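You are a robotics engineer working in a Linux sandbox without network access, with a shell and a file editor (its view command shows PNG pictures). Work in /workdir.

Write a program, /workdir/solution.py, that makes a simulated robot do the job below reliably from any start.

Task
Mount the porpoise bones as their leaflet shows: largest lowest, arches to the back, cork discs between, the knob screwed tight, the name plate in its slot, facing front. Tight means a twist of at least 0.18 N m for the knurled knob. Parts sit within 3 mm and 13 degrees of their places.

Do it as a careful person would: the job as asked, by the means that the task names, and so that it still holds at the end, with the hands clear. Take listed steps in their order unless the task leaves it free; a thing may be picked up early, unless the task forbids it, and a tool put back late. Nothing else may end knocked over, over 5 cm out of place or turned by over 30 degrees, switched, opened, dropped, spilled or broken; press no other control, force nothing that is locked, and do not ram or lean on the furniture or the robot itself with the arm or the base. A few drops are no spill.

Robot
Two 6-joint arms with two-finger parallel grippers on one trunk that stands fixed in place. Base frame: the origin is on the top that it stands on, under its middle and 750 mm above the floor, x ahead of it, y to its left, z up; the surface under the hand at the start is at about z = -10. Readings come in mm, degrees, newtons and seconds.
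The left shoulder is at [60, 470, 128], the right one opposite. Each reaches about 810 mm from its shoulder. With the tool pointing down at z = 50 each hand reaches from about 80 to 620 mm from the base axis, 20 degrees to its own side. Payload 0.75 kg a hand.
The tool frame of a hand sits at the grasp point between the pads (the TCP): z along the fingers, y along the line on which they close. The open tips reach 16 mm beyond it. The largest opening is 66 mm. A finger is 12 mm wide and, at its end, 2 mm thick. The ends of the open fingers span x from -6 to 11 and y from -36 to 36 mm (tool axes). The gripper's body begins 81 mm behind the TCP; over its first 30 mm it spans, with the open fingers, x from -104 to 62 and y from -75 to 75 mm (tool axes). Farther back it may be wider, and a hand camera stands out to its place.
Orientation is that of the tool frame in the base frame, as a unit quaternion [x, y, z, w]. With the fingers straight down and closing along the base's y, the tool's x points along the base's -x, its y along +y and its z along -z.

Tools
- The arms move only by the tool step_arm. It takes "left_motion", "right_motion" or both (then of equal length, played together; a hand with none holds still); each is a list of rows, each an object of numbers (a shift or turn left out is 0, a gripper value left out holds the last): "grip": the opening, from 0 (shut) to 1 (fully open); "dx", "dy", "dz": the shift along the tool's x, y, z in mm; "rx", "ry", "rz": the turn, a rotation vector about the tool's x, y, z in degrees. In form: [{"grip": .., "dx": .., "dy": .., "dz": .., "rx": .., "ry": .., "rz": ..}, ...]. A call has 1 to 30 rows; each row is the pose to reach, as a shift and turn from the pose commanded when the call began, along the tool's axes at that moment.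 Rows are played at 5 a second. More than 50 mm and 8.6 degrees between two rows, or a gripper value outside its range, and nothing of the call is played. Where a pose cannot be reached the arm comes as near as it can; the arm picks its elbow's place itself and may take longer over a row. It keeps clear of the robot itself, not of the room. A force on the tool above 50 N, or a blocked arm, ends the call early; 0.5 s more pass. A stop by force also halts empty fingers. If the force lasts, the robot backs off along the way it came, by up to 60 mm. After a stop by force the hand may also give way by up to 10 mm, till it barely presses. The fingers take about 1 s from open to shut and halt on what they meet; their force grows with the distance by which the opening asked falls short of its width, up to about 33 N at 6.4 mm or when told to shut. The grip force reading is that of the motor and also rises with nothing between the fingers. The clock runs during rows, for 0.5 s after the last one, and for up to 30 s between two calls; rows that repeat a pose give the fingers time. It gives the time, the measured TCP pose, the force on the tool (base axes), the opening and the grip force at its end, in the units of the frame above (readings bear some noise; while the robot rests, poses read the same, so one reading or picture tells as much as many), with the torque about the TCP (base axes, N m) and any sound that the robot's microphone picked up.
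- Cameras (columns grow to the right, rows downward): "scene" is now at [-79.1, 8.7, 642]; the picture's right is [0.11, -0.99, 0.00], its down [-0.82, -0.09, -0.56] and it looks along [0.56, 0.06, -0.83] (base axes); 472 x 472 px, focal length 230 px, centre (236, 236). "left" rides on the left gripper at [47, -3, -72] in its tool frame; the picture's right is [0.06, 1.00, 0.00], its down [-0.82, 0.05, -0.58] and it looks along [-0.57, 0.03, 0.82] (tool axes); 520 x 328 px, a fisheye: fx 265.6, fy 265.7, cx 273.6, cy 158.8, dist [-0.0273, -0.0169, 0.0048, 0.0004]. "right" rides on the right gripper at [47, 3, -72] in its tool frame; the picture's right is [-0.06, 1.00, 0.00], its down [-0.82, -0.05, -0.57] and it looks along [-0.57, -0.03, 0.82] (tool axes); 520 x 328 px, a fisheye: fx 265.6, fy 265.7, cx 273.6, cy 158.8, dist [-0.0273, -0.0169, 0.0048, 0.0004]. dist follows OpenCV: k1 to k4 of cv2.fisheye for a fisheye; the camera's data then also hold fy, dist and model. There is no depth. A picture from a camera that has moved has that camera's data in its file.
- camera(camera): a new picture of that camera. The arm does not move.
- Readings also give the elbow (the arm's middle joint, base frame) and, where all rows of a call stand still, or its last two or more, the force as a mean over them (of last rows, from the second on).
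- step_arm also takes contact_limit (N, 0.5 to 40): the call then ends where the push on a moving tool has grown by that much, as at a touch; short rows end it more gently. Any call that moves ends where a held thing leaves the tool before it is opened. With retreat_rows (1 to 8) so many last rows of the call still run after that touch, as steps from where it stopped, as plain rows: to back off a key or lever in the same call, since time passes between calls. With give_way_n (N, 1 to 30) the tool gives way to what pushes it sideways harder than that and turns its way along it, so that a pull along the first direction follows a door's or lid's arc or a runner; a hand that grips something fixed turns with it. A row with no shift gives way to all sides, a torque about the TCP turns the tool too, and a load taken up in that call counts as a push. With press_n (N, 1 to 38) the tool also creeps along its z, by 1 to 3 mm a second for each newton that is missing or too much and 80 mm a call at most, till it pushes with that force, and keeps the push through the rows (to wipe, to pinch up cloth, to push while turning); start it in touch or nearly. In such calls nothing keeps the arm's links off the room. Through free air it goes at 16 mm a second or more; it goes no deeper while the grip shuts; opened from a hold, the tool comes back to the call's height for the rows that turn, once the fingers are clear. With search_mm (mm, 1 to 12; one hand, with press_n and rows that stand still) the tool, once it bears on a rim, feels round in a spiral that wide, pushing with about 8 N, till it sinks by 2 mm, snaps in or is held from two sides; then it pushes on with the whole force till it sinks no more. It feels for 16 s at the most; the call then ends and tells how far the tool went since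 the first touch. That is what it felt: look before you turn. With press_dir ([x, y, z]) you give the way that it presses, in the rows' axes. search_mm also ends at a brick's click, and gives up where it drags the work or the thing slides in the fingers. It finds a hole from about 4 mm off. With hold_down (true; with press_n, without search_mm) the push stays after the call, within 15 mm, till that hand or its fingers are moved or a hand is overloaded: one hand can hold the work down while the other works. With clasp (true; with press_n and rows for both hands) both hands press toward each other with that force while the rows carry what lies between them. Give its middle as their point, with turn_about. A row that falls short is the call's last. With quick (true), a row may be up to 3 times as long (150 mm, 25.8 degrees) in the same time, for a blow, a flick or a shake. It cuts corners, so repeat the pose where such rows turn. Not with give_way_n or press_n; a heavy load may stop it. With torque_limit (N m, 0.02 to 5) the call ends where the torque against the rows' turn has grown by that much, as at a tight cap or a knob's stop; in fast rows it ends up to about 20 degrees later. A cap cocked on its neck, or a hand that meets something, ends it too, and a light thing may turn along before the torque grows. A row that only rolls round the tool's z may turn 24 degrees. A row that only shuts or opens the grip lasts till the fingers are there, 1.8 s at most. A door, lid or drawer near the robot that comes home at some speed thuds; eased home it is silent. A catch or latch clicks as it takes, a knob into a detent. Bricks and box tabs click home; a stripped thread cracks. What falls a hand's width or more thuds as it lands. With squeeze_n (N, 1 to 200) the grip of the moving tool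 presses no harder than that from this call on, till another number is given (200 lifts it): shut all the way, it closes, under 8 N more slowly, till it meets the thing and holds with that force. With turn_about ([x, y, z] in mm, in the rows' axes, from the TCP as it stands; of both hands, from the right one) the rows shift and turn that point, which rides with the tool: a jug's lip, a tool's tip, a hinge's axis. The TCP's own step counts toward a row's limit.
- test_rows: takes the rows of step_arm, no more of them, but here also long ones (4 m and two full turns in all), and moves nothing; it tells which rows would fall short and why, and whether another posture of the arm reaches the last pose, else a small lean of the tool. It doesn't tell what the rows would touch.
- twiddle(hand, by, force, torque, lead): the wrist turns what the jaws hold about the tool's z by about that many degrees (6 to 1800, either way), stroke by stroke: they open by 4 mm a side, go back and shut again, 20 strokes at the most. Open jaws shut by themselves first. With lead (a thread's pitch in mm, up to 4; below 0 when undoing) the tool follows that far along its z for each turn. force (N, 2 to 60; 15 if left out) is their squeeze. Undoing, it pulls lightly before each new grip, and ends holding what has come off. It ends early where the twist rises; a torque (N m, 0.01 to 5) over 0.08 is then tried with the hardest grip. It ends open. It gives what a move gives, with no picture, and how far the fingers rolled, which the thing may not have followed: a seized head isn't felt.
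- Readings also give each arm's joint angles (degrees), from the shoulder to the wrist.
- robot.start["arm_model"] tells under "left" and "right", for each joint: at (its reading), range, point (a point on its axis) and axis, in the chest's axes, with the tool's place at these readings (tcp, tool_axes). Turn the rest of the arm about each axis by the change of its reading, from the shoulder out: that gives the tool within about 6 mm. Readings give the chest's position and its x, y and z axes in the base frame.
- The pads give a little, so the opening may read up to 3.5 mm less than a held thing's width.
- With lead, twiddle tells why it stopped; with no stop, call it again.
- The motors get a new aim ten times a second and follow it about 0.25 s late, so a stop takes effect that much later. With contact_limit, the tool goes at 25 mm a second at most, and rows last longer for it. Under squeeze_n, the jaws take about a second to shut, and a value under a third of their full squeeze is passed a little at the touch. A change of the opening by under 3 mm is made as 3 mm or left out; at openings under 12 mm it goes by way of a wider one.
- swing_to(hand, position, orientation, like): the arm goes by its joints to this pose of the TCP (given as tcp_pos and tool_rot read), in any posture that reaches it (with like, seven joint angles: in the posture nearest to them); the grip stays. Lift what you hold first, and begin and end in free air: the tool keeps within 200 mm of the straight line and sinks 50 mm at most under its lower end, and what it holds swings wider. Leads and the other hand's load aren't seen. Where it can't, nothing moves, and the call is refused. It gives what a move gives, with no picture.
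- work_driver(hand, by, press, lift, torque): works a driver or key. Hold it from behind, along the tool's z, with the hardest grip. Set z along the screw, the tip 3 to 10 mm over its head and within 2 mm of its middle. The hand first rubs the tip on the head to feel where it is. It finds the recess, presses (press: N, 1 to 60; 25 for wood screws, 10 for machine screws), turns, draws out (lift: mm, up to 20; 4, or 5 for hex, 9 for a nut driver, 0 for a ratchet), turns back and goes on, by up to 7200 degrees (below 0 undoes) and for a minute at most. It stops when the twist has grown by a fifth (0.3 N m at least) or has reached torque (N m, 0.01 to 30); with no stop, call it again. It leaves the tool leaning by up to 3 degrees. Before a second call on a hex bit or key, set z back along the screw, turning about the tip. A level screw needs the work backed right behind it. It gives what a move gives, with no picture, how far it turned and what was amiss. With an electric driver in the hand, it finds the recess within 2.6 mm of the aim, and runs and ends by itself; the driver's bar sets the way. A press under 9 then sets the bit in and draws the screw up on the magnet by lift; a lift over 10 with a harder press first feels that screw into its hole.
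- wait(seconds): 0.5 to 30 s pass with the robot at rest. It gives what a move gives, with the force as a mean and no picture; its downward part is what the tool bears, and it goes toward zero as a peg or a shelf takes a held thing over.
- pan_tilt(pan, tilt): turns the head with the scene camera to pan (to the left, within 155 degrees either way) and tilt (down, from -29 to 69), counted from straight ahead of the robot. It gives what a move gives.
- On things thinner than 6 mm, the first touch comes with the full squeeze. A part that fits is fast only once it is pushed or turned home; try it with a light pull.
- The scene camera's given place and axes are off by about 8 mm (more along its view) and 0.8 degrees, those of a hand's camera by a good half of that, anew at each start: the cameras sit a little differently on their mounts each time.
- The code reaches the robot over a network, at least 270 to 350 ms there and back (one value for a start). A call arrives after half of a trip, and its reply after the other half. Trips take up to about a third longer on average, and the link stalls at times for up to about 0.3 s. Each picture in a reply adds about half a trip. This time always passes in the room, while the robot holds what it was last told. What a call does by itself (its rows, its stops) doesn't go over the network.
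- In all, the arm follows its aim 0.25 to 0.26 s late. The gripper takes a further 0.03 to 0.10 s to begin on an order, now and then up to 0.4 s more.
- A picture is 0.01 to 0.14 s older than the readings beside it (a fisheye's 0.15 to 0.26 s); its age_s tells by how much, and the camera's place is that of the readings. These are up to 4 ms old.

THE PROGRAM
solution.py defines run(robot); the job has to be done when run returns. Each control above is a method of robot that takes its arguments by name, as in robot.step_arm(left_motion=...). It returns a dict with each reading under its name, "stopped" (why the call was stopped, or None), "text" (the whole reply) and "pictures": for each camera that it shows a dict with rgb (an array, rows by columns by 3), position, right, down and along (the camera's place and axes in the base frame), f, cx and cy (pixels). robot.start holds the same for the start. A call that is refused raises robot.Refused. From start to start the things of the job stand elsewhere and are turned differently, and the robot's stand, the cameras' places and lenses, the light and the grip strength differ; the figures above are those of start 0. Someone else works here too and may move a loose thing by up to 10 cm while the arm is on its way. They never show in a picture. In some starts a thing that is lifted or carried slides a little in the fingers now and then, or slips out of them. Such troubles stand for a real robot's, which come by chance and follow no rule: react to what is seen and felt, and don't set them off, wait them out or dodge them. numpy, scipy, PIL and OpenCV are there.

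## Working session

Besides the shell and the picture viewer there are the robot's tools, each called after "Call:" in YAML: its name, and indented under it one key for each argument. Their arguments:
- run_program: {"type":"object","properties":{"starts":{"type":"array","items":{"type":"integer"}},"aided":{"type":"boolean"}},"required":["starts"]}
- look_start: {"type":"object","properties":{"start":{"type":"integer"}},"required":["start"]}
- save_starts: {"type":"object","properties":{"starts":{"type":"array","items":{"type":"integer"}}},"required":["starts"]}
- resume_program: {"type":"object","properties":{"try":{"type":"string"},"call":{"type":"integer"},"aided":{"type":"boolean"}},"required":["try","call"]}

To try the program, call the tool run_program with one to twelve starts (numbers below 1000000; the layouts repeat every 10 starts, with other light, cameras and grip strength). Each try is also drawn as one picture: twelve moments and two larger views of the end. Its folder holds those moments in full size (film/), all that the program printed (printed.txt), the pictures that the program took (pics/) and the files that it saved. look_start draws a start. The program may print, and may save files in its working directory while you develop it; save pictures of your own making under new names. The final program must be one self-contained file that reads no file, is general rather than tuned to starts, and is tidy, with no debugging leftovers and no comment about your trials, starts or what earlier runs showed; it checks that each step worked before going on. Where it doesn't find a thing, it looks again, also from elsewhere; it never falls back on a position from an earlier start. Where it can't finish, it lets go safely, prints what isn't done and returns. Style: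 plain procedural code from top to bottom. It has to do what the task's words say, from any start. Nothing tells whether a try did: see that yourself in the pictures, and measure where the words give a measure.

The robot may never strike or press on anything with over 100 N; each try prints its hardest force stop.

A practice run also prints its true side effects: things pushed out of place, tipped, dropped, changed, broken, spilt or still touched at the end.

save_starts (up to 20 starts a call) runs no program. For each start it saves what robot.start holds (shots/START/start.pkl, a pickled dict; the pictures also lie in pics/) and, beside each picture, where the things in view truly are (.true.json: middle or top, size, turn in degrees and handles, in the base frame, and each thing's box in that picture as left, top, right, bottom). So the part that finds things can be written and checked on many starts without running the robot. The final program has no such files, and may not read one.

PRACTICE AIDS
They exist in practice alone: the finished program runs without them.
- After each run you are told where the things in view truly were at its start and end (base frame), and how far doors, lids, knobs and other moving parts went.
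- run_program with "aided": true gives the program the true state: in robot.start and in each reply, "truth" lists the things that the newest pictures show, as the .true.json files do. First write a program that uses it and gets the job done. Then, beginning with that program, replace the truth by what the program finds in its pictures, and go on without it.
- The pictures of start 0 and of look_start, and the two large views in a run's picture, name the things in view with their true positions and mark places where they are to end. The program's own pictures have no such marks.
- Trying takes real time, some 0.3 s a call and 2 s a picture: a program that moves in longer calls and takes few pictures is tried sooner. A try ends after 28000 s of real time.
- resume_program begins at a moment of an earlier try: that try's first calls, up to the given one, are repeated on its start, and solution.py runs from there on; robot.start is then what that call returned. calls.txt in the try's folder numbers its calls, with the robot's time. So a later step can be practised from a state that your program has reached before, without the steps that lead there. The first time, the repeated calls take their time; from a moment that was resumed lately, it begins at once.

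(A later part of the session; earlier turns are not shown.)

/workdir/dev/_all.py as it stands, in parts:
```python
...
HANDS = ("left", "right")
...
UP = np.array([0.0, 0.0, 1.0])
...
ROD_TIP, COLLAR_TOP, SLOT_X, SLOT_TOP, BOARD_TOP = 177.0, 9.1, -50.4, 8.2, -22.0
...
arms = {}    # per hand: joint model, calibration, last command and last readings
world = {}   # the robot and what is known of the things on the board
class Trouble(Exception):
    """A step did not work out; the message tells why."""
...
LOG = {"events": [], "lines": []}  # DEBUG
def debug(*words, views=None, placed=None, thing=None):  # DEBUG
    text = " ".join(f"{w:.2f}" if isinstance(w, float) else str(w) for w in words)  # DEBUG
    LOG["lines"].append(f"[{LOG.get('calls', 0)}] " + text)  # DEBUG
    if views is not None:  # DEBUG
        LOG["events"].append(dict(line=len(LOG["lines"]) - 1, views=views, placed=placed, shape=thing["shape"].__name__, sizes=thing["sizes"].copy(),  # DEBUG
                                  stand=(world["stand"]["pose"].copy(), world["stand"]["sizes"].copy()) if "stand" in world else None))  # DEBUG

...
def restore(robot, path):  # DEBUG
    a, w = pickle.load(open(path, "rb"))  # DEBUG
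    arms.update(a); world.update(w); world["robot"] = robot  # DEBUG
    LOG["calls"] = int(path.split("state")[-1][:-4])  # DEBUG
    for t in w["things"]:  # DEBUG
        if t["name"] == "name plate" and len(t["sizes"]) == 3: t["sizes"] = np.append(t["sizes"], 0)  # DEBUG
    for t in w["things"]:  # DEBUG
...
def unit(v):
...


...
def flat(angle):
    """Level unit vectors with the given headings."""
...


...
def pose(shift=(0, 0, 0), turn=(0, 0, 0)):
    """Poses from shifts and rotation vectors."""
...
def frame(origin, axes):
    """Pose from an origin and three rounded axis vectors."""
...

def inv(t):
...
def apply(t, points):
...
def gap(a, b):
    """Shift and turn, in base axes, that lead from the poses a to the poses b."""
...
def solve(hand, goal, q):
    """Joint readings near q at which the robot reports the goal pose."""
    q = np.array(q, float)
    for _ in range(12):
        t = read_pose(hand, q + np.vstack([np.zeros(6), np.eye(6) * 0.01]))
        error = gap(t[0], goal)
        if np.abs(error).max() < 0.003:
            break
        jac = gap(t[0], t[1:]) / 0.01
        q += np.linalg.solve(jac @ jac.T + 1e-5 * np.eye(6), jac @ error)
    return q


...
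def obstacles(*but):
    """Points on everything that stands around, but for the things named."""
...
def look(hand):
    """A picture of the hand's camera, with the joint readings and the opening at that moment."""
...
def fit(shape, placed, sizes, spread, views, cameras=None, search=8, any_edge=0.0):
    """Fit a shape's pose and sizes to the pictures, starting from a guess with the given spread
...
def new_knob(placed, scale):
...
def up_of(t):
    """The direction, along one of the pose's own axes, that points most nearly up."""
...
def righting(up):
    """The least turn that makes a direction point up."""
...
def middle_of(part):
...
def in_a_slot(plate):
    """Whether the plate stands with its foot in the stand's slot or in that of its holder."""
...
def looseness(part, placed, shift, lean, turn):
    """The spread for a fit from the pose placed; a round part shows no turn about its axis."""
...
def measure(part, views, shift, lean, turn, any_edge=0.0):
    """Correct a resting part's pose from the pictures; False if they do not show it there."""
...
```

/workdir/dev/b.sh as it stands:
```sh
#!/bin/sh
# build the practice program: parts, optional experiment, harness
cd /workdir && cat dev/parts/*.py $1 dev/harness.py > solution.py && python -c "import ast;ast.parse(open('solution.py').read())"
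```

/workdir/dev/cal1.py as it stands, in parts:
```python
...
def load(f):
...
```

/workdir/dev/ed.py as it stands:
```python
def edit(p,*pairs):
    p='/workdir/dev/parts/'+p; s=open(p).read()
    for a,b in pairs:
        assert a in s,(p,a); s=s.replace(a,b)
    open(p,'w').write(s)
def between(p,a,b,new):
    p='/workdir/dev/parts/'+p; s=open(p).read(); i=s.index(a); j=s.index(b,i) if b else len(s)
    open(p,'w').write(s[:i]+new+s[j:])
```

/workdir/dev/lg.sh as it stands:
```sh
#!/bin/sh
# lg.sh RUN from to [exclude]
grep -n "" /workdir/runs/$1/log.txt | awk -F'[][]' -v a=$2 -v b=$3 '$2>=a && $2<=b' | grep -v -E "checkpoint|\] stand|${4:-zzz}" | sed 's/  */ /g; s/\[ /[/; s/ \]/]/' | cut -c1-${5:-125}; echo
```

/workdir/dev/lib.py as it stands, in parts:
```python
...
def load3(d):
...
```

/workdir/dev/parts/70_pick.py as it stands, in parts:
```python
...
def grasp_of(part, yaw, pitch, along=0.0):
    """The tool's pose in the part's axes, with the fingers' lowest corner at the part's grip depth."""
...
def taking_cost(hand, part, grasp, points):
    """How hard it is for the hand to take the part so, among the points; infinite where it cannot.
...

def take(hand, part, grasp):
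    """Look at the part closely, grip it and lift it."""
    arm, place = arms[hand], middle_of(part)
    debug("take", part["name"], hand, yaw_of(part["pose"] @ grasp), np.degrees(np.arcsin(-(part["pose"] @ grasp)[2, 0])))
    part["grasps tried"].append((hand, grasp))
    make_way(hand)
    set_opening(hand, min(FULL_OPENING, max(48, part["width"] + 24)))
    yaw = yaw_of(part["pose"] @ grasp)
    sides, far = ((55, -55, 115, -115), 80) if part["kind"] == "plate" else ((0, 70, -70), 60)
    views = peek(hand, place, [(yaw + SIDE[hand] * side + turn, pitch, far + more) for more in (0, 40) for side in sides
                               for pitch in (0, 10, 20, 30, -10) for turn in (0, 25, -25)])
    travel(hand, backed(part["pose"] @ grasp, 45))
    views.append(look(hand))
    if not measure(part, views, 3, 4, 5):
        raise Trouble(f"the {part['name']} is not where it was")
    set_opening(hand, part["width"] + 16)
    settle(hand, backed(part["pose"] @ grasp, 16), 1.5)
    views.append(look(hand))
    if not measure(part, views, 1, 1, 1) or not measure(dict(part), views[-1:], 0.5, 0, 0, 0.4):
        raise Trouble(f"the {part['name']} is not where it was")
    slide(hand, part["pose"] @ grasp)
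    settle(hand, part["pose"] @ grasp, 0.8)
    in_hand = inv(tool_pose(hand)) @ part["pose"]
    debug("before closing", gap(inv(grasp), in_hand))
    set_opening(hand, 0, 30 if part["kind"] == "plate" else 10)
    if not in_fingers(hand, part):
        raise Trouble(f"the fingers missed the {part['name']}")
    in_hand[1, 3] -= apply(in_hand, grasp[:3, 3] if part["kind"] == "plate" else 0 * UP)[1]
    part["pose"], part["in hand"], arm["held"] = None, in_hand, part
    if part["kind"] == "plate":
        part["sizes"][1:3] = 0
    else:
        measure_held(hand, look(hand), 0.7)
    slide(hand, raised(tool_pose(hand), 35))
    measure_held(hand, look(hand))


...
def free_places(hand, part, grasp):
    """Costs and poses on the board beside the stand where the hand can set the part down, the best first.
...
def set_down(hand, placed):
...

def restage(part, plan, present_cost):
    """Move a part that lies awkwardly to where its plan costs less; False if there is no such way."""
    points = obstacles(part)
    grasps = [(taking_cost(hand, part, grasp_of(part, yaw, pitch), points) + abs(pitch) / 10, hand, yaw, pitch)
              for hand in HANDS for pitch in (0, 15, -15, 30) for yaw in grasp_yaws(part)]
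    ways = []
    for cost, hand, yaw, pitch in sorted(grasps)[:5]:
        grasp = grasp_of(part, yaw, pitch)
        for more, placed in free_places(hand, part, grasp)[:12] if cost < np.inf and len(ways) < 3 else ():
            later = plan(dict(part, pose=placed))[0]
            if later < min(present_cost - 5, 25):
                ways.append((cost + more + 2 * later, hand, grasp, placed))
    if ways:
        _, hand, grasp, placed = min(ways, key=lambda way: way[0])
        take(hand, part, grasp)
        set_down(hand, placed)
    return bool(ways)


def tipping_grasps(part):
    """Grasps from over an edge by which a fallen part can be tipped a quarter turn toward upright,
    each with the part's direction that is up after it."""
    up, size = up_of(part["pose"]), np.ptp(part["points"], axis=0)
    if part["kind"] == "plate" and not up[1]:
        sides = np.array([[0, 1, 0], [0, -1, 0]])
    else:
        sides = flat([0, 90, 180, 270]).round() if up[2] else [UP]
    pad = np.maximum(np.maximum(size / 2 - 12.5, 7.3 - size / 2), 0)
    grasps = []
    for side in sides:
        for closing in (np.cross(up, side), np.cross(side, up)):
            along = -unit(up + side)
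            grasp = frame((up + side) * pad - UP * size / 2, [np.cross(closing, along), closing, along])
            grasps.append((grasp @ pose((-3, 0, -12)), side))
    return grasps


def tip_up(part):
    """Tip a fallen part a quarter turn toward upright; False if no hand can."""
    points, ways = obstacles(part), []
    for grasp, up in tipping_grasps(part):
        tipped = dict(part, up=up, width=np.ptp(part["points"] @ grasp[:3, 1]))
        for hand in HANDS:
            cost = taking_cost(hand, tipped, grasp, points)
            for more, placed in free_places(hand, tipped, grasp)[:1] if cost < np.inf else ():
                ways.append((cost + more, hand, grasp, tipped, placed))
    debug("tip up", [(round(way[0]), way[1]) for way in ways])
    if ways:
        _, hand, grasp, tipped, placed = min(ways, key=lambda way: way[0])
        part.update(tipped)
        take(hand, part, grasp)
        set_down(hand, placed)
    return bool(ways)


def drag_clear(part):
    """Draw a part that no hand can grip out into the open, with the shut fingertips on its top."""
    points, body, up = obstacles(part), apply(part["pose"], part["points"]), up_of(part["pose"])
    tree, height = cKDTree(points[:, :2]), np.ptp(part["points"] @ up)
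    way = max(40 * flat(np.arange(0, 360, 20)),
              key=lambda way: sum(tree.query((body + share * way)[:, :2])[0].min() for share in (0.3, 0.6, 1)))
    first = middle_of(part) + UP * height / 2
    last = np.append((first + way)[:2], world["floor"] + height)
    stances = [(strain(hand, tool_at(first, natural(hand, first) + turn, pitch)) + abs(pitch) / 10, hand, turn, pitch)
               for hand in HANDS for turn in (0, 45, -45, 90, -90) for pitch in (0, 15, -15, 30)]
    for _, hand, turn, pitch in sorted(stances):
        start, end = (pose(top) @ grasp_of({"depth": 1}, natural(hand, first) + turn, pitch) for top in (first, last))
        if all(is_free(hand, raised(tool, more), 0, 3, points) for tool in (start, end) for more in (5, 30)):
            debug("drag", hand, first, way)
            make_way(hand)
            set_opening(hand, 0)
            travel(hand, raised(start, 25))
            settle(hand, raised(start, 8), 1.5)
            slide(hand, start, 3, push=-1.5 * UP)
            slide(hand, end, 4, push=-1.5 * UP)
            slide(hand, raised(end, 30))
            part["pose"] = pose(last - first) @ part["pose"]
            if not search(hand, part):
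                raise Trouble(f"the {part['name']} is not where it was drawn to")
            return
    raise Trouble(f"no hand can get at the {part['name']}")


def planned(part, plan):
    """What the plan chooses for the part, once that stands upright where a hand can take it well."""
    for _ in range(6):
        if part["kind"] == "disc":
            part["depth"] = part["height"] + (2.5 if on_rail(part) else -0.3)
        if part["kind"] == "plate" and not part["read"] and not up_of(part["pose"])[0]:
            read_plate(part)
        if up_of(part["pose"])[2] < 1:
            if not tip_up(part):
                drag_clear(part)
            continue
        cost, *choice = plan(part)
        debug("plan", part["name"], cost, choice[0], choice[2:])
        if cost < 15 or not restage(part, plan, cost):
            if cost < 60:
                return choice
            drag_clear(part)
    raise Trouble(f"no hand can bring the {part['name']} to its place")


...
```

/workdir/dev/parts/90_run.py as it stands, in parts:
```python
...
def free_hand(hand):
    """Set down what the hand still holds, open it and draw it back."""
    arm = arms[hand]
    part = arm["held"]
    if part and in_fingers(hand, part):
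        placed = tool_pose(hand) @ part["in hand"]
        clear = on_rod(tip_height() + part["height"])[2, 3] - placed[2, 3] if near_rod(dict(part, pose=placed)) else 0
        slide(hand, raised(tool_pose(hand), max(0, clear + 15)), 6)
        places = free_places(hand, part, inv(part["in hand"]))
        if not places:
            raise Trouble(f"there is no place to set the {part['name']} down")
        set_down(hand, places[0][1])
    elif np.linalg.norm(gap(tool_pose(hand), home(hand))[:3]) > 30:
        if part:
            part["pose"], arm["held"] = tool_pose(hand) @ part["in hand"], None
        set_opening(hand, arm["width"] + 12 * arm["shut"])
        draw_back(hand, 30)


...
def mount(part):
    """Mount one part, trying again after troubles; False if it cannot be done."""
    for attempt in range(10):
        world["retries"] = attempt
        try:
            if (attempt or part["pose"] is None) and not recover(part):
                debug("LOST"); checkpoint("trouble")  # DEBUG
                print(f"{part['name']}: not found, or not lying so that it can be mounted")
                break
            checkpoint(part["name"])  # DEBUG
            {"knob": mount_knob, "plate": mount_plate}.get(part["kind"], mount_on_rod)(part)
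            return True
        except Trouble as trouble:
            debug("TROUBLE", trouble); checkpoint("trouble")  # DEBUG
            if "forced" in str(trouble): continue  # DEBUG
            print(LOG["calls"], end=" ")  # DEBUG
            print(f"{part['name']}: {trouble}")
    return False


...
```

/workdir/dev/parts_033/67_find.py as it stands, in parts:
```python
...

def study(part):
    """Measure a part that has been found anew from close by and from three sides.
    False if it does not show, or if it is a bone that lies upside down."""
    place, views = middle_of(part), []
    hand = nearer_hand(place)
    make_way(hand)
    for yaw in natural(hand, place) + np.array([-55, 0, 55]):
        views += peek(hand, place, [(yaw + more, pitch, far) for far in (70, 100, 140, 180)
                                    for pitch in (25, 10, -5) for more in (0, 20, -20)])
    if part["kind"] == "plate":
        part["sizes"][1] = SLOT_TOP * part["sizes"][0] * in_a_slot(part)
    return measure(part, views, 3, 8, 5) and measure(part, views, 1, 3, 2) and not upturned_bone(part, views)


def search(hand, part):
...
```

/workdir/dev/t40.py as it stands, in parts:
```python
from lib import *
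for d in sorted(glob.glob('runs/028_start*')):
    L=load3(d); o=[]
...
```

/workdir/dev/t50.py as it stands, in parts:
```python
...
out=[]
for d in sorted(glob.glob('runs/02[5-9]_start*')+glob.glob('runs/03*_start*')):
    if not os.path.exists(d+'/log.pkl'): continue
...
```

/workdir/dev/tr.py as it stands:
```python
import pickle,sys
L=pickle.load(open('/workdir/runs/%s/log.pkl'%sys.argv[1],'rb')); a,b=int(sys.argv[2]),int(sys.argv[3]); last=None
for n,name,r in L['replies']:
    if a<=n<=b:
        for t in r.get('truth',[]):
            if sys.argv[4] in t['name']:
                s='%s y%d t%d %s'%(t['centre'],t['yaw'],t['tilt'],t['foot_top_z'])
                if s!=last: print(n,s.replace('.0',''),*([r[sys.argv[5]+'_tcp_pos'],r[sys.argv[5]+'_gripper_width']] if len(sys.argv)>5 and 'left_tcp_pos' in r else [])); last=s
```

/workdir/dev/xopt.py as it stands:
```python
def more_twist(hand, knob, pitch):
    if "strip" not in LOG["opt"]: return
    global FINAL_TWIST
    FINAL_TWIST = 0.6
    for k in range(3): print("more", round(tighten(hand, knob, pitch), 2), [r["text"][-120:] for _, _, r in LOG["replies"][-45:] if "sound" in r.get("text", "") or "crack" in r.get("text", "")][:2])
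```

```bash
cd /workdir; dev/lg.sh 037_start126 2040 2120 "before closing|down" 120 | tail -16; dev/lg.sh 037_start127 540 590 "zzz" 150; sed -n '/^def grasp_of/,/^def /p' dev/parts/70_pick.py; sed -n '/^def hold_stand/,/^def /p' dev/parts/75_knob.py; grep -n '"up"\]\|up=' dev/parts/*.py | cut -c1-120
```

```text
535:[2045] held knob [-0.6 0.4 -0.3 -0. -0.1 -0.] 0.90 0.86
536:[2047] held knob [-0.1 0. -0. 0. -0. -0.] 0.90 0.86
537:[2049] held knob [0.1 0. 0. 0. 0. 0.] 0.70 0.74
540:[2057] held knob [-1. 2. -0.7 9.6 1. -0.] 0.71 0.96
541:[2059] held knob [-0.2 -0. -0.2 0.1 -0. -0.] 0.91 0.86
545:[2066] held knob [-0.2 0.2 -5. 1.3 -0.2 -0.1] 0.32 0.95
546:[2068] held knob [-0.3 0. -3.1 1.3 -3.4 -0.7] 0.17 0.95
549:[2076] held knob [-1.2 0.1 -1.3 -0.6 -2.7 -0.6] 0.18 0.90
550:[2078] held knob [-0.2 -0. -0.1 -0. -0. -0.] 0.79 0.72
553:[2089] held knob [0.3 -0.3 -2.8 -0.6 1.1 0.2] 0.31 0.88
554:[2091] held knob [-0.2 -0. -0.2 0. -0. -0.] 0.94 0.94
557:[2102] held knob [-0.4 -0. -0.3 0. -0.1 -0.] 0.94 1.00
558:[2104] held knob [-0. 0. -0.1 0. -0. -0.] 0.94 1.00
561:[2113] held knob [0.2 0.8 -2.1 3.8 -3.2 -0.3] 0.38 0.94
562:[2114] TROUBLE the knob does not go over the stud

290:[541] started -7.57 [-1.7 0.7 -0.8 -0.1 -0.1 0.4]
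292:[543] turning plan 4.41 right 5 90
293:[549] hold [-1.4 -1.4 0.1 -0. -0.2 -0.5] 19.10 [-1.8, 6.5, 4.5]
294:[549] TROUBLE the fingers missed the stand
298:[560] seat [-0.1 -0.2 2.3 0. 0. 0.] 0.80
301:[560] turning plan 3.87 right 5 90
302:[567] hold [-2.4 -1.6 0.1 0.1 0. -0.3] 19.10 [-3.4, 6.9, 3.5]
303:[567] TROUBLE the fingers missed the stand
307:[578] seat [-0.3 -0.2 2.3 0. 0. 0.] 0.87
310:[578] turning plan 3.88 right 5 90
311:[585] hold [-1.8 -1.6 0.7 0. -0.1 -0.] 15.20 [-0.2, -0.6, -0.3]

def grasp_of(part, yaw, pitch, along=0.0):
    """The tool's pose in the part's axes, with the fingers' lowest corner at the part's grip depth."""
    x = 3 + 0.075 * np.clip(pitch, -30, 30)
    below = 4 * math.cos(math.radians(pitch)) + (5.5 - abs(x - 3)) * abs(math.sin(math.radians(pitch)))
    return tool_at((0, along, below - part["depth"]), yaw, pitch) @ pose((-x, 0, -12))


def backed(tool, distance):
def hold_stand(hand, tool):
    """Grip the stand by its slotted block, so that it does not turn with the knob."""
    block = slotted_block()
    make_way(hand)
    set_opening(hand, block["width"] + 14)
    travel(hand, backed(raised(tool, 2), 45))
    settle(hand, backed(raised(tool, 2), 20), 1.5)
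    slide(hand, tool, 6)
    settle(hand, tool, 1.0)
    set_opening(hand, 0, 200)
    debug("hold", gap(tool, tool_pose(hand)), arms[hand]["width"], LOG["replies"][-1][2][hand + "_wrist_force"])
    if not in_fingers(hand, block):
        raise Trouble("the fingers missed the stand")
    bear(hand, 0 * UP)


def free_stand(hand):
dev/parts/70_pick.py:142:    rest = raised(at_rest(part, part["up"]), max(0, part["depth"] - part["height"] + 0.4))
dev/parts/70_pick.py:143:    aligned = part["kind"] not in ROUND and part["up"][2] > 0
dev/parts/70_pick.py:207:        tipped = dict(part, up=up, width=np.ptp(part["points"] @ grasp[:3, 1]))
```

```bash
cd /workdir; sed -n '/^def set_opening/,/^def /p' dev/parts/40_move.py; sed -n '/^def slotted_block/,/^def hold_stand/p' dev/parts/75_knob.py; python - <<'E'
import pickle
L=pickle.load(open('runs/037_start127/log.pkl','rb'))
for k,a,r in L['replies']:
    if k in (546,547,548,549,550,566,567,584,585) and 'right_tcp_pos' in r:
        print(k,r['stopped'],[ (r[h+'_tcp_pos'],r[h+'_gripper_width'],r[h+'_finger_force'],r[h+'_wrist_force']) for h in ('left',)],[(t['centre'],t['yaw']) for t in r.get('truth',[]) if 'stand' in t['name']])
E
grep -h "\] hold" runs/03[2-7]*/log.txt | sed 's/  */ /g' | awk -F']' '{print $3}' | awk '{printf "%s ",$1}'
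```

```text
def set_opening(hand, width, squeeze=8):
    """Open or shut the fingers; returns the opening reached."""
    grip, arms[hand]["shut"] = float(np.clip(width / FULL_OPENING, 0, 1)), width == 0
    play(hand, np.tile(arms[hand]["aim"], (3, 1)), grip, squeeze_n=squeeze)
    return arms[hand]["width"]


def spaced(hand, corners, step):
def slotted_block():
    """The block on the stand that has the slot for the name plate, as a part to grip."""
    scale = world["stand"]["sizes"][0]
    return {"pose": on_rod(SLOT_TOP * scale) @ pose((SLOT_X * scale, 0, 0)), "width": 15.6 * scale,
            "points": scale * grid([-7.8, 7.8], [-40.5, 40.5], [0, -SLOT_TOP]),
            "height": SLOT_TOP * scale, "depth": SLOT_TOP * scale - 1, "grasps tried": []}


def holding_plan(hand):
    """The cost and the pose in which the hand best holds the stand, by the slotted block."""
    block, side, plans = slotted_block(), SIDE[hand], []
    points = obstacles(world["stand"])
    later_points = np.vstack([points, swept_by_knob_hand()])
    for pitch in range(30, 52, 3):
        for along in (28, 36):
            grasp = grasp_of(block, -90 * side, pitch, along * side * world["stand"]["sizes"][0])
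            free = room(block["pose"] @ grasp, block["width"] + 16, later_points)
            cost = taking_cost(hand, block, grasp, points) + max(0, 11 - free) ** 2 / 3 if free > 1.5 else np.inf
            plans.append((cost, block["pose"] @ grasp))
            LOG["holds"] = LOG.get("holds", []) + [(min(99, plans[-1][0]), hand, pitch, along, room(plans[-1][1], 32, points))]  # DEBUG
    return min(plans, key=lambda plan: plan[0])


def hold_stand(hand, tool):
546 None [([216.1, 38.8, 80.4], 30.4, 0.0, [-0.9, 1.8, 0.9])] [([265.0, -25.0, 102.0], -91.0)]
547 None [([216.0, 23.1, 60.9], 30.4, 0.1, [-1.3, 2.6, 1.3])] [([265.0, -25.0, 102.0], -91.0)]
548 None [([216.8, 9.3, 44.8], 30.0, 0.0, [-0.2, 2.2, 1.2])] [([265.0, -25.0, 102.0], -91.0)]
549 None [([214.5, 7.9, 45.0], 19.1, 32.7, [-1.8, 6.5, 4.5])] [([265.0, -25.0, 102.0], -91.0)]
550 None [([211.4, 7.0, 46.0], 31.4, 0.1, [-0.6, 0.1, 0.9])] [([265.0, -25.0, 102.0], -91.0)]
566 None [([217.4, 14.5, 43.7], 28.4, 0.1, [-0.4, 2.4, 1.1])] [([265.0, -25.0, 102.0], -91.0)]
567 None [([214.1, 12.9, 43.6], 19.1, 32.4, [-3.4, 6.9, 3.5])] [([266.0, -25.0, 102.0], -91.0)]
584 None [([216.8, 14.1, 43.8], 31.0, 0.1, [-0.6, 0.4, 0.1])] [([265.0, -25.0, 102.0], -91.0)]
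585 None [([214.0, 12.7, 44.2], 15.2, 32.9, [-0.2, -0.6, -0.3])] [([264.0, -25.0, 102.0], -90.0)]
15.50 15.70 15.10 14.90 16.30 16.80 14.80 17.10 15.40 16.80 15.40 16.10 16.80 17.00 15.70 15.10 14.80 16.40 16.00 15.20 17.20 17.00 15.60 15.80 15.20 14.80 16.40 16.00 19.10 19.10 15.20 17.10 17.00 16.00 17.20 
```

```bash
cd /workdir; cat > dev/t56.py <<'E'
from lib import *
out=[]
for d in sorted(glob.glob('runs/028_start*')+glob.glob('runs/03*_start*')):
    if not os.path.exists(d+'/log.pkl'): continue
    lines=open(d+'/log.txt').read().split('\n')
    try: L=pickle.load(open(d+'/log.pkl','rb'))
    except Exception as e: continue
    if 'arms' not in L: continue
    for e in L['events']:
        l=lines[e['line']]
        if 'measure knob 3' in l and ('find knob' in lines[e['line']-1] or 'measure knob 2' in lines[e['line']-1]):
            call=int(l[1:l.index(']')])
            T=[t for k,_,r in L['replies'] if call-3<=k<=call+1 for t in r.get('truth',[]) if 'knob' in t['name']]
            if not T: continue
            for v in e['views']: v.pop('smooth',None)
            out.append((d[5:],l,L['arms'],e,T[-1],'find knob' in lines[e['line']-1]))
pickle.dump(out,open('dev/knobevents.pkl','wb')); print(len(out),sum(o[5] for o in out))
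E
python dev/t56.py; cat > dev/t57.py <<'E'
from lib import *
D=pickle.load(open('dev/knobevents.pkl','rb'))
n=0
for d,line,A,e,T,st in D:
    n+=not st
    if not st and (n%6 or T['tilt']>5): continue
    for v in e['views']:
        if v['rgb'].ndim==1: v['rgb']=cv2.imdecode(v['rgb'],1)
    arms.update(A); world.update({"things": [], "mounted": []})
    sp,ss=e['stand']; world['floor']=sp[2,3]+BOARD_TOP*ss[0]
    part=new_knob(e['placed'].copy(),e['sizes'][0]); V=e['views']; res=[]; t0=time.time()
    for up,yaws in ((UP,[0]),(np.array([1,0,0]),range(0,360,30)),(-UP,[0])):
        F=[]
        for yaw in yaws:
            placed=pose(middle_of(part),UP*yaw)@righting(up)@pose(-part['points'].mean(0))
            f=fit(knob_edges,placed,part['sizes'],looseness(part,placed,3,0,15),V,search=12)
            F.append(fit(knob_edges,f[0],part['sizes'],looseness(part,placed,1,0,4),V,search=4))
        res.append(max(f[2] for f in F))
    k=int(round(T['tilt']/90))
    print(d[9:],line.split()[0],line.split()[-1],'t%d'%T['tilt'],np.round(res,2),'' if np.argmax(res)==k else 'WRONG',end=' | ')
print(time.time()-t0)
E
python dev/t57.py 2>&1 | sed 's/  */ /g'
```

```text
101 46
66 [1083] 0.95 t0 [0.94 0.78 0.61] | 66 [1129] 0.93 t90 [0.66 0.95 0.53] | 66 [1156] 0.93 t90 [0.65 0.95 0.47] | 66 [1183] 0.95 t90 [0.71 0.95 0.49] | 66 [1210] 0.93 t90 [0.69 0.96 0.51] | 66 [1237] 0.93 t90 [0.7 0.93 0.43] | 66 [1264] 0.97 t90 [0.71 0.95 0.47] | 66 [1291] 1.00 t90 [0.65 0.98 0.5 ] | 66 [1319] 0.97 t90 [0.68 0.98 0.44] | 66 [1356] 0.97 t90 [0.68 0.97 0.5 ] | 66 [1392] 0.94 t90 [0.67 0.95 0.48] | 66 [1420] 0.94 t0 [0.94 0.78 0.63] | 79 [557] 0.99 t0 [0.96 0.69 0.64] | 83 [508] 0.97 t0 [0.91 0.89 0.55] | 84 [489] 0.99 t0 [0.99 0.8 0.64] | 86 [537] 0.90 t0 [0.9 0.75 0.61] | 100 [505] 0.90 t0 [0.89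 0.78 0.68] | 92 [571] 0.95 t0 [0.91 0.8 0.59] | 92 [579] 0.98 t0 [0.99 0.76 0.64] | 99 [488] 1.00 t0 [0.99 0.66 0.64] | 125 [670] 0.97 t0 [0.97 0.79 0.67] | 126 [533] 0.69 t180 [0.46 0.46 0.66] | 126 [586] 0.73 t90 [0.71 0.76 0.47] | 126 [734] 0.78 t90 [0.6 0.83 0.44] | 126 [845] 0.74 t90 [0.57 0.93 0.53] | 126 [1029] 0.88 t90 [0.7 0.93 0.54] | 126 [1140] 0.86 t90 [0.68 0.95 0.58] | 126 [1168] 0.90 t90 [0.69 0.92 0.55] | 126 [1195] 0.89 t90 [0.67 0.83 0.47] | 126 [1222] 0.85 t90 [0.63 0.88 0.53] | 126 [1250] 0.53 t90 [0.56 0.87 0.44] | 126 [1289] 0.82 t90 [0.69 0.88 0.51] | 126 [1316] 0.89 t90 [0.68 0.91 0.5 ] | 126 [1344] 0.82 t90 [0.63 0.81 0.49] | 126 [1371] 0.82 t90 [0.54 0.81 0.48] | 126 [1398] 0.81 t90 [0.56 0.85 0.41] | 126 [1425] 0.84 t90 [0.58 0.9 0.43] | 126 [1453] 0.83 t90 [0.49 0.78 0.43] | 126 [1481] 0.88 t90 [0.61 0.94 0.56] | 126 [1508] 0.96 t90 [0.59 0.94 0.53] | 126 [1535] 0.91 t90 [0.65 0.95 0.49] | 126 [1563] 0.85 t90 [0.66 0.94 0.5 ] | 126 [1591] 0.93 t90 [0.58 0.96 0.53] | 126 [1618] 0.97 t90 [0.6 0.98 0.56] | 126 [1645] 0.99 t90 [0.65 0.97 0.51] | 126 [1673] 0.92 t90 [0.65 0.97 0.49] | 126 [1701] 0.94 t90 [0.64 0.95 0.52] | 126 [1729] 0.94 t90 [0.64 0.94 0.49] | 126 [1841] 0.73 t90 [0.69 0.9 0.56] | 126 [1882] 0.39 t90 [0.64 0.76 0.44] | 126 [1972] 0.79 t90 [0.56 0.8 0.51] | 126 [2000] 0.79 t90 [0.62 0.82 0.46] | 126 [2027] 0.58 t90 [0.64 0.86 0.52] | 135 [496] 1.00 t0 [1. 0.82 0.68] | 1.1345818042755127
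```

```bash
cd /workdir; cp -r dev/parts dev/parts_036; python - <<'E'
import sys; sys.path.insert(0,'dev')
from ed import *
edit('67_find.py',('''def study(part):''','''def best_lie(knob, views):
    """The way of lying at its place that suits the pictures best: the knob's outline is nearly round in all."""
    fits = []
    for up, yaw in [(UP, 0), (-UP, 0)] + [(flat(0), yaw) for yaw in range(0, 360, 30)]:
        placed = pose(middle_of(knob), UP * yaw) @ righting(up) @ pose(-knob["points"].mean(0))
        for shift, turn in ((3, 15), (1, 4)):
            placed, _, share = fit(knob_edges, placed, knob["sizes"], looseness(knob, placed, shift, 0, turn), views,
                                   search=4 * shift)
        fits.append((share, placed))
    return max(fits, key=lambda found: found[0])[1]


def study(part):'''),
('''        part["sizes"][1] = SLOT_TOP * part["sizes"][0] * in_a_slot(part)
''','''        part["sizes"][1] = SLOT_TOP * part["sizes"][0] * in_a_slot(part)
    if part["kind"] == "knob":
        part["pose"] = best_lie(part, views)
'''))
between('70_pick.py','def tipping_grasps(part):','def drag_clear(part):','''def tipping_grasps(part):
    """Grasps from over an edge by which a fallen part can be tipped a quarter turn toward upright,
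    each with the part's direction that is up after it."""
    up = up_of(part["pose"])
    if part["kind"] == "plate" and not up[1]:
        sides = np.array([[0, 1, 0], [0, -1, 0]])
    else:
        sides = flat([0, 90, 180, 270]).round() if up[2] else [UP]
    return [(grasp_from(part, up + side, sign * np.cross(up, side)), side) for side in sides for sign in (1, -1)]


def turning_grasps(part):
    """Grasps from straight above by which a part on its side can be moved and turned round as it lies."""
    up = up_of(part["pose"])
    closings = [] if up[2] or np.ptp(part["points"] @ up) < 10 else [UP, np.cross(up, UP)]
    return [(grasp_from(part, up, sign * closing), up) for closing in closings for sign in (1, -1)]


def ways_to_take(part, grasps, points):
    """For each of the grasps that a hand can make: the cost, the hand, the grasp and the part as it is held."""
    ways = []
    for grasp, up in grasps(part):
        held = dict(part, up=up, width=np.ptp(part["points"] @ grasp[:3, 1]))
        ways += [(taking_cost(hand, held, grasp, points), hand, grasp, held) for hand in HANDS]
    return [way for way in ways if way[0] < np.inf]


def tip_up(part):
    """Tip a fallen part a quarter turn toward upright, or lay it where that can be done; False if no hand can."""
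    points, ways = obstacles(part), []
    choices = ways_to_take(part, tipping_grasps, points) or ways_to_take(part, turning_grasps, points)
    for cost, hand, grasp, held in sorted(choices, key=lambda choice: choice[0])[:4]:
        for more, placed in free_places(hand, held, grasp)[:4]:
            later = [[0]] if held["up"][2] > 0 else ways_to_take(dict(held, pose=placed), tipping_grasps, points)
            ways.append((cost + more + min([100] + [way[0] for way in later]), hand, grasp, held, placed))
    debug("tip up", [(round(way[0]), way[1][0], way[3]["up"][2]) for way in ways[::4]])
    if ways:
        _, hand, grasp, held, placed = min(ways, key=lambda way: way[0])
        part.update(held)
        take(hand, part, grasp)
        set_down(hand, placed)
    return bool(ways)


''')
edit('70_pick.py',('''def tipping_grasps(part):''','''def grasp_from(part, direction, closing):
    """The tool's pose in the part's axes for a grasp from that direction, with the fingers closing along a line."""
    size, along = np.ptp(part["points"], axis=0), -unit(direction)
    pad = np.maximum(np.maximum(size / 2 - 12.5, 7.3 - size / 2), 0)
    return frame(direction * pad - UP * size / 2, [np.cross(closing, along), closing, along]) @ pose((-3, 0, -12))


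def tipping_grasps(part):'''),
('''        cost, *choice = plan(part)
''','''        part["up"] = UP
        cost, *choice = plan(part)
'''),
('''def restage(part, plan, present_cost):''','''def put_aside(hand):
    """Set the held part down on the board; one that has slid up between the fingers, from as low as they can go."""
    part = arms[hand]["held"]
    for in_hand in [pose((0, 0, slid)) @ part["in hand"] for slid in (0, 5, 12)] + [inv(grasp_of(part, 90, 0))]:
        places = free_places(hand, part, inv(in_hand))
        if places:
            part["in hand"] = in_hand
            return set_down(hand, places[0][1])
    raise Trouble(f"there is no place to set the {part['name']} down")


def restage(part, plan, present_cost):'''))
edit('90_run.py',('''        places = free_places(hand, part, inv(part["in hand"]))
        if not places:
            raise Trouble(f"there is no place to set the {part['name']} down")
        set_down(hand, places[0][1])
''','''        put_aside(hand)
'''),('range(10)','range(12)'))
E
grep -c "^def drag_clear" dev/parts/70_pick.py; cat > dev/t58.py <<'E'
import lib
from lib import *
lib.take=lambda h,p,g: LOG.__setitem__('took',(h,p['up'],round(p['width'])))
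lib.set_down=lambda h,placed: knob.__setitem__('pose',placed)
D=pickle.load(open('dev/knobevents.pkl','rb'))
for d,line,A,e,T,st in D[::2]:
    if not st or 'start126' not in d and 'start66' not in d or up_of(e['placed'])[2]==1: continue
    restore(None,'runs/037_start126/state734.pkl')
    knob=[t for t in world['things'] if t['name']=='knob'][0]; knob['pose']=e['placed']; out=[]; t0=time.time()
    for k in range(4):
        if up_of(knob['pose'])[2]==1 or not tip_up(knob): break
        out.append((LOG['took'][0][0],int(LOG['took'][1][2]),LOG['took'][2]))
    print(d[9:],line.split()[0],e['placed'][:2,3].round(),out,'%.0fs'%(time.time()-t0))
restore(None,'runs/037_start126/state2114.pkl')
for h in HANDS:
    if arms[h]['held']:
        knob=arms[h]['held']; a=knob['in hand'].copy(); put_aside(h); print(knob['up'],gap(a,knob['in hand']),knob['pose'][:3,3])
E
python dev/t58.py
```

```text
1
66 [1156] [ 211. -269.] [('r', 0, 22), ('r', 1, 26)] 5s
66 [1210] [ 237. -277.] [('r', 0, 22), ('r', 1, 26)] 5s
66 [1264] [ 256. -284.] [('r', 0, 22), ('r', 1, 26)] 5s
66 [1319] [ 268. -289.] [('r', 1, 26)] 1s
66 [1356] [ 268. -289.] [('r', 1, 26)] 2s
66 [1392] [ 269. -289.] [('r', 1, 26)] 2s
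126 [734] [ 316. -227.] [('r', 0, 26), ('r', 1, 26)] 4s
126 [1140] [ 246. -242.] [('r', 0, 26), ('r', 1, 26)] 3s
126 [1195] [ 258. -245.] [('r', 0, 26), ('r', 1, 26)] 3s
126 [1289] [ 206. -202.] [] 0s
126 [1344] [ 206. -199.] [('r', 0, 22), ('r', 1, 26)] 3s
126 [1398] [ 229. -209.] [('r', 0, 26), ('r', 1, 26)] 3s
126 [1453] [ 243. -218.] [('r', 0, 26), ('r', 1, 26)] 3s
126 [1508] [ 234. -213.] [('r', 0, 26), ('r', 1, 26)] 3s
126 [1563] [ 252. -224.] [('r', 0, 26), ('r', 1, 26)] 3s
126 [1618] [ 243. -217.] [('r', 0, 26), ('r', 1, 26)] 3s
126 [1673] [ 246. -218.] [('r', 0, 26), ('r', 1, 26)] 3s
126 [1729] [ 229. -205.] [('r', 0, 26), ('r', 1, 26)] 3s
126 [1972] [ 201. -181.] [] 0s
[0. 0. 1.] [  3.47  -3.26  15.91 -17.37   0.65  50.44] [ 310.69 -305.91   19.15]
```

```bash
cd /workdir; python dev/mk.py 037_start126:734:1 037_start126:913:1 && dev/b.sh dev/xr.py
```

```text
(no output)
```

Call:
resume_program:
  try: "037_start126"
  call: 734
  aided: true

```text
start 126: the program ran to its end; ended at 2420 s after 573 calls; force stops 0; side effects: none; picture: runs/038_start126/film.png
truly, at the start (base frame, mm): largest vertebra middle [401.0, -310.0, 12.0], turned -89.0 degrees; cork disc middle [183.0, -13.0, 11.0], turned -92.0 degrees; second largest vertebra middle [434.0, 168.0, 12.0], turned 1.0 degrees; cork disc middle [181.0, -65.0, 11.0], turned -92.0 degrees; third largest vertebra middle [296.0, 192.0, 11.0], turned -83.0 degrees; cork disc middle [180.0, -118.0, 11.0], turned -92.0 degrees; third smallest vertebra middle [275.0, -354.0, 11.0], turned 24.0 degrees; cork disc middle [178.0, -170.0, 11.0], turned -92.0 degrees; second smallest vertebra middle [289.0, -209.0, 10.0], turned -85.0 degrees; cork disc middle [177.0,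 -223.0, 11.0], turned -92.0 degrees; smallest vertebra middle [177.0, 184.0, 9.0], turned 32.0 degrees; name plate middle [181.0, 103.0, 14.0], turned -92.0 degrees; knurled knob middle [171.0, -279.0, 10.0], turned 165.0 degrees; bone display stand middle [317.0, -95.0, 107.0], turned -92.0 degrees
truly, at the end (base frame, mm): largest vertebra middle [347.0, -93.0, 46.0], turned -92.0 degrees; second largest vertebra middle [344.0, -94.0, 77.0], turned -95.0 degrees; third largest vertebra middle [341.0, -93.0, 106.0], turned -93.0 degrees; third smallest vertebra middle [337.0, -92.0, 135.0], turned -93.0 degrees; second smallest vertebra middle [334.0, -93.0, 163.0], turned -94.0 degrees; smallest vertebra middle [331.0, -92.0, 190.0], turned -94.0 degrees; name plate middle [181.0, 102.0, 13.0], turned -92.0 degrees; knurled knob middle [322.0, -92.0, 211.0], turned 67.0 degrees; bone display stand middle [317.0, -91.0, 107.0], turned -93.0 degrees
763 knob: the knob is not where it was
898 knob: the knob is not where it was
1026 knob: the knob is not between the fingers as it should be
1100 knob: stopped in row 8 (right hand): the held thing left the tool
All parts are mounted.
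```

```bash
cd /workdir; dev/lg.sh 038_start126 734 1215 "before closing" 110 | head -70;  python dev/tr.py 038_start126 734 1110 knob | awk 'NR%9==0' | cut -c1-36 | tr '\n' '|' | cut -c1-900
```

```text
2:[735] tip up [(0, 'r', np.float64(0.0)), (2, 'r', np.float64(0.0)), (2, 'r', np.float64(0.0)), (119, 'r', np
3:[735] take knob right 53.51 0.00
4:[740] measure knob 2 [-0.6 0. -0.3 -0. -0. 0.9] 1.00
5:[743] measure knob 3 [-0. 0.1 -0.2 0. -0. 0.1] 0.98
6:[743] measure knob 1 [-0.1 0.1 0.1 0. 0. 0.] 0.94
8:[748] held knob [1.5 0.4 1.1 0. -0.2 0.] 0.95 1.00
9:[750] held knob [-0. 0. 0. -0. -0. 0.] 0.95 0.95
10:[755] tip up [(2, 'r', np.float64(1.0))]
11:[755] take knob right 42.16 -44.74
12:[760] measure knob 2 [-4.2 3.7 0.5 -0.1 0.3 -0.5] 0.72
13:[763] measure knob 3 [-0.1 -0.1 0.3 0. 0. -0.] 0.55
14:[763] measure knob 1 [-0.1 0.2 0. 0. 0. 0.] 0.39
15:[763] TROUBLE the knob is not where it was
18:[785] find knob 0.55
19:[869] find knob 0.74 [247.2 -251.2 17.6] 0.05 [-0. -0. 1.] 0.00
20:[875] measure knob 3 [-0. 0.1 -0.1 -0. 0. 0.4] 0.91
21:[875] measure knob 3 [-0. -0. 0. 0. -0. -0.] 0.86
23:[875] tip up [(0, 'r', np.float64(0.0)), (1, 'r', np.float64(0.0)), (2, 'r', np.float64(0.0)), (117, 'r', n
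24:[875] take knob right 41.62 0.00
25:[880] measure knob 2 [-0. 0.1 -0.5 -0. -0. 0.5] 0.98
26:[883] measure knob 3 [-0.1 0. 0.1 0. -0. 0.4] 0.97
27:[883] measure knob 1 [0.1 -0.1 0. 0. 0. 0.] 0.98
29:[886] held knob [-1. 0.4 -1. -0. 0.2 0.1] 0.95 0.78
30:[888] held knob [0. -0. -0.1 -0. 0. 0.] 1.00 0.89
31:[893] tip up [(2, 'r', np.float64(1.0))]
32:[893] take knob right 42.10 -45.26
33:[898] measure knob 2 [-1.8 0.4 1.2 0.2 -0.2 -0.2] 0.17
34:[898] TROUBLE the knob is not where it was
37:[920] find knob 0.55
38:[1004] find knob 0.73 [248.3 -256.8 17.4] -0.36 [0. 0. 1.] 10.55
39:[1010] measure knob 3 [0. -0. -0.1 -0. 0. -0.] 0.85
40:[1010] measure knob 3 [-0. 0. 0.1 -0. -0. 0.1] 0.86
42:[1010] tip up [(3, 'r', np.float64(0.0)), (3, 'r', np.float64(0.0)), (9, 'r', np.float64(0.0))]
43:[1010] take knob right -227.49 -0.00
44:[1015] measure knob 2 [0.3 -0.7 1.2 0. 0. -1.3] 0.74
45:[1018] measure knob 3 [-0. -0.2 0.4 -0. 0. 0.2] 0.70
46:[1018] measure knob 1 [0.1 -0.3 0.1 0. 0. 0.] 0.71
48:[1024] held knob [0.3 -0. 0.1 -0.1 -0. 0.1] 0.47 0.52
49:[1026] held knob [-0.1 0. -0. -0. 0. 0.] 0.10 0.30
50:[1026] TROUBLE the knob is not between the fingers as it should be
53:[1052] find knob 0.92 [317.4 -313.8 11.] -74.46 [ 1. 0. -0.] 0.00
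54:[1058] measure knob 3 [0.1 0.1 -0.1 0. 0. 0.2] 0.96
55:[1058] measure knob 3 [-0. -0.1 0. -0. -0. -0.1] 0.91
57:[1058] tip up [(2, 'r', np.float64(1.0)), (9, 'r', np.float64(1.0))]
58:[1058] take knob right -228.24 45.00
59:[1063] measure knob 2 [0.4 -0.1 0.5 0. 0. 1.5] 0.89
60:[1067] measure knob 3 [-0.1 0. -0. -0. 0. -0.] 0.94
61:[1067] measure knob 1 [-0.1 0.1 -0. 0. 0. 0.] 0.91
63:[1073] held knob [0.5 0.6 0.9 -0.1 0.3 -0.1] 0.95 0.84
64:[1075] held knob [0.1 0.1 -0. 0. 0. 0.] 0.95 0.63
65:[1081] plan knob 0.01 right [90]
66:[1081] take knob right 42.26 0.11
67:[1086] measure knob 2 [-0.3 -0.2 -3.8 -0. 0.1 -0.] 0.95
68:[1089] measure knob 3 [0. -0. -0.2 -0. -0. -0.] 0.89
69:[1089] measure knob 1 [-0.1 -0.1 -0. 0. 0. 0.] 0.81
71:[1095] held knob [-0. 0.6 -0.3 -0.1 0. 0.] 1.00 1.00
72:[1097] held knob [0. 0. -0.2 -0. 0. -0.] 1.00 1.00
73:[1098] stop right stopped in row 8 (right hand): the held thing left the tool; the commanded pose is now th
74:[1100] TROUBLE stopped in row 8 (right hand): the held thing left the tool
77:[1122] find knob 0.88 [289.9 -278.8 10.3] 74.77 [ 1. -0. -0.] 0.00
78:[1128] measure knob 3 [0.1 0.1 -0.1 -0. -0. -0.5] 0.88
79:[1128] measure knob 3 [-0. -0. 0. 0. 0. 0.2] 0.90
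81:[1128] tip up [(10, 'r', np.float64(1.0)), (9, 'r', np.float64(1.0))]
82:[1128] take knob right -41.20 45.00
83:[1133] measure knob 2 [0.5 -0.1 -0. -0. -0. -0.4] 0.93
84:[1137] measure knob 3 [0.2 0.1 -0. -0. 0. -0.3] 0.90
85:[1137] measure knob 1 [0.3 0.1 -0.1 0. 0. 0.] 0.92
87:[1141] held knob [-2.9 0.6 2.5 0.9 7. 0.9] 0.75 0.89
88:[1143] held knob [0.1 -0. 0.1 0. 0. 0.] 0.89 0.81
89:[1149] plan knob 0.02 right [90]
756 [303, -309, 12] y132 t90 [-5, 30|767 [292, -297, 12] y132 t90 [-6, 31|781 [280, -284, 12] y-48 t90 [-6, 31|790 [270, -273, 12] y-48 t90 [-3, 28|803 [258, -260, 12] y-48 t90 [-2, 26|885 [249, -250, 12] y133 t90 [-7, 30|894 [299, -308, 12] y133 t90 [-4, 29|904 [288, -296, 12] y133 t90 [-6, 31|915 [278, -286, 12] y-47 t90 [-5, 30|927 [266, -272, 12] y-47 t90 [-4, 29|939 [255, -260, 12] y-47 t90 [-1, 26|1074 [314, -306, 47] y44 t90 [31, 63|
```

```bash
cd /workdir; python - <<'E'
import sys; sys.path.insert(0,'dev')
from ed import *
edit('70_pick.py',('''def take(hand, part, grasp):''','''def current_views(part, views):
    """The pictures that still hold for the part. A knob on its side may roll on: it is sought
    along its track in the last picture, and only that one holds."""
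    track = np.cross(up_of(part["pose"]), UP)
    if part["kind"] != "knob" or not track.any():
        return views
    fits = [fit(knob_edges, part["pose"] @ pose(far * track), part["sizes"], 1 + 2 * np.abs(track), views[-1:])
            for far in range(-24, 25, 6)]
    part["pose"] = max(fits, key=lambda found: found[2])[0]
    return views[-1:]


def take(hand, part, grasp):'''),
('''    views.append(look(hand))
    if not measure(part, views, 3, 4, 5):''','''    views = current_views(part, views + [look(hand)])
    if not measure(part, views, 3, 4, 5):'''),
('''    views.append(look(hand))
    if not measure(part, views, 1, 1, 1)''','''    views = current_views(part, views + [look(hand)])
    if not measure(part, views, 1, 1, 1)'''))
E
cat > dev/t59.py <<'E'
from lib import *
import re
for d in ('runs/038_start126','runs/037_start126'):
  L=load3(d); lines=open(d+'/log.txt').read().split('\n'); E=L['events']
  for i,e in enumerate(E):
    l=lines[e['line']]
    if 'measure knob 2' not in l or up_of(e['placed'])[2]: continue
    g=np.array([float(x) for x in re.findall(r'\[([^\]]*)\]',l)[1].split()])
    p=new_knob(e['placed'].copy(),e['sizes'][0]); p['pose'][:3,3]-=g[:3]; out=[]
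    for ev,args in ((e,(3,4,5)),(E[i+1],(1,1,1))):
        ll=lines[ev['line']]
        if ev is not e and ev['line']!=e['line']+1: break
        call=int(ll[1:ll.index(']')]); T=[t for k,_,r in L['replies'] if call-1<=k<=call for t in r.get('truth',[]) if 'knob' in t['name']]
        V=current_views(p,ev['views']); measure(p,V,*args)
        out.append('%s %s>%s %s'%(call,ll.split()[-1],LOG['lines'][-1].split()[-1],np.round(apply(p['pose'],-UP*p['height']/2)-T[-1]['centre'],1) if T else ''))
    print(*out,sep=' | ')
E
python dev/t59.py; python dev/show.py 038_start126 40,46,48,49 --cols 4 --size 320x240 --scale 1.6
```

```text
740 1.00>0.91 [-3.2 -1.7 -1.8] | 743 0.98>0.87 [-3.1 -1.5 -2.2]
760 0.72>0.98 [-6.3  1.2  1.9] | 763 0.55>0.97 [-3.3 -0.8  1.9]
880 0.98>1.00 [-3.3 -1.3 -1.3] | 883 0.97>1.00 [-3.3 -1.2 -1.5]
898 0.17>0.81 [-3.7 -2.3 -0. ]
1015 0.74>0.70 [-2.3 -2.7  1.3] | 1018 0.70>0.66 [-2.2 -2.9  1.7]
1063 0.89>0.82 [-3.5 -0.6 -0.6] | 1067 0.94>0.82 [-3.5 -0.6 -0.6]
1133 0.93>0.86 [-1.6 -1.9 -1. ] | 1137 0.90>0.86 [-1.5 -2.  -1. ]
558 0.18>1.00 [-1.2 -1.3 -2. ]
591 0.79>0.79 [-1.3  0.3 -1.6] | 594 0.65>0.83 [-1.2 -1.7 -1.7]
```

View /workdir/v/m1.png

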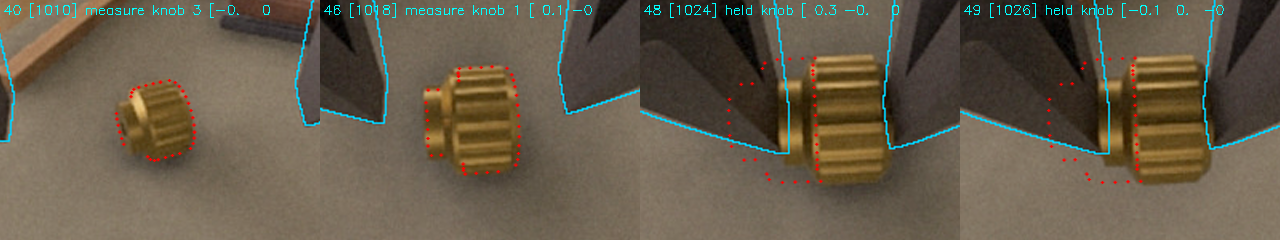

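```bash
cd /workdir; python - <<'E'
import sys; sys.path.insert(0,'dev')
from ed import *
edit('70_pick.py',('''    in_hand[1, 3] -= apply(in_hand, grasp[:3, 3] if part["kind"] == "plate" else 0 * UP)[1]
''','''    centred = grasp[:3, 3] if part["kind"] == "plate" else grasp[:3, 1] * (grasp[:3, 3] @ grasp[:3, 1])
    in_hand[1, 3] -= apply(in_hand, centred)[1]
'''))
E
python - <<'E'
import sys; sys.path.insert(0,'/workdir/dev')
from lib import *
for y,p in ((0,0),(37,20),(200,-15)):
    g=grasp_of({"depth":9},y,p); print(g[:3,1]*(g[:3,3]@g[:3,1]))
E
grep -n "grasp_of(" dev/parts/7*.py | cut -c1-150; python dev/mk.py 037_start126:734:1 && dev/b.sh dev/xr.py
```

```text
[0. 0. 0.]
[-0.  0.  0.]
[-0.  0. -0.]
dev/parts/70_pick.py:4:def grasp_of(part, yaw, pitch, along=0.0):
dev/parts/70_pick.py:73:                grasp, turn = grasp_of(part, yaw, pitch), 0 if part["kind"] == "bone" else easy - yaw
dev/parts/70_pick.py:182:    for in_hand in [pose((0, 0, slid)) @ part["in hand"] for slid in (0, 5, 12)] + [inv(grasp_of(part, 90, 0))]:
dev/parts/70_pick.py:193:    grasps = [(taking_cost(hand, part, grasp_of(part, yaw, pitch), points) + abs(pitch) / 10, hand, yaw, pitch)
dev/parts/70_pick.py:197:        grasp = grasp_of(part, yaw, pitch)
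dev/parts/70_pick.py:271:        start, end = (pose(top) @ grasp_of({"depth": 1}, natural(hand, first) + turn, pitch) for top in (first, last))
dev/parts/75_knob.py:26:            grasp = grasp_of(block, -90 * side, pitch, along * side * world["stand"]["sizes"][0])
dev/parts/75_knob.py:60:    while sweep < 90 and all(is_free(hand, placed @ grasp_of(knob, easy + sign * (sweep + 10), pitch), 40, 10, points)
dev/parts/75_knob.py:72:            high = strain(hand, on_rod(tip_height() + knob["height"] + 20) @ grasp_of(knob, easy, pitch))
dev/parts/75_knob.py:83:        for grasp in (grasp_of(knob, yaw, pitch) for yaw in range(0, 360, 20)):
dev/parts/75_knob.py:102:    return pose(place) @ grasp_of(knob, natural(hand, place) + turn, pitch)
```

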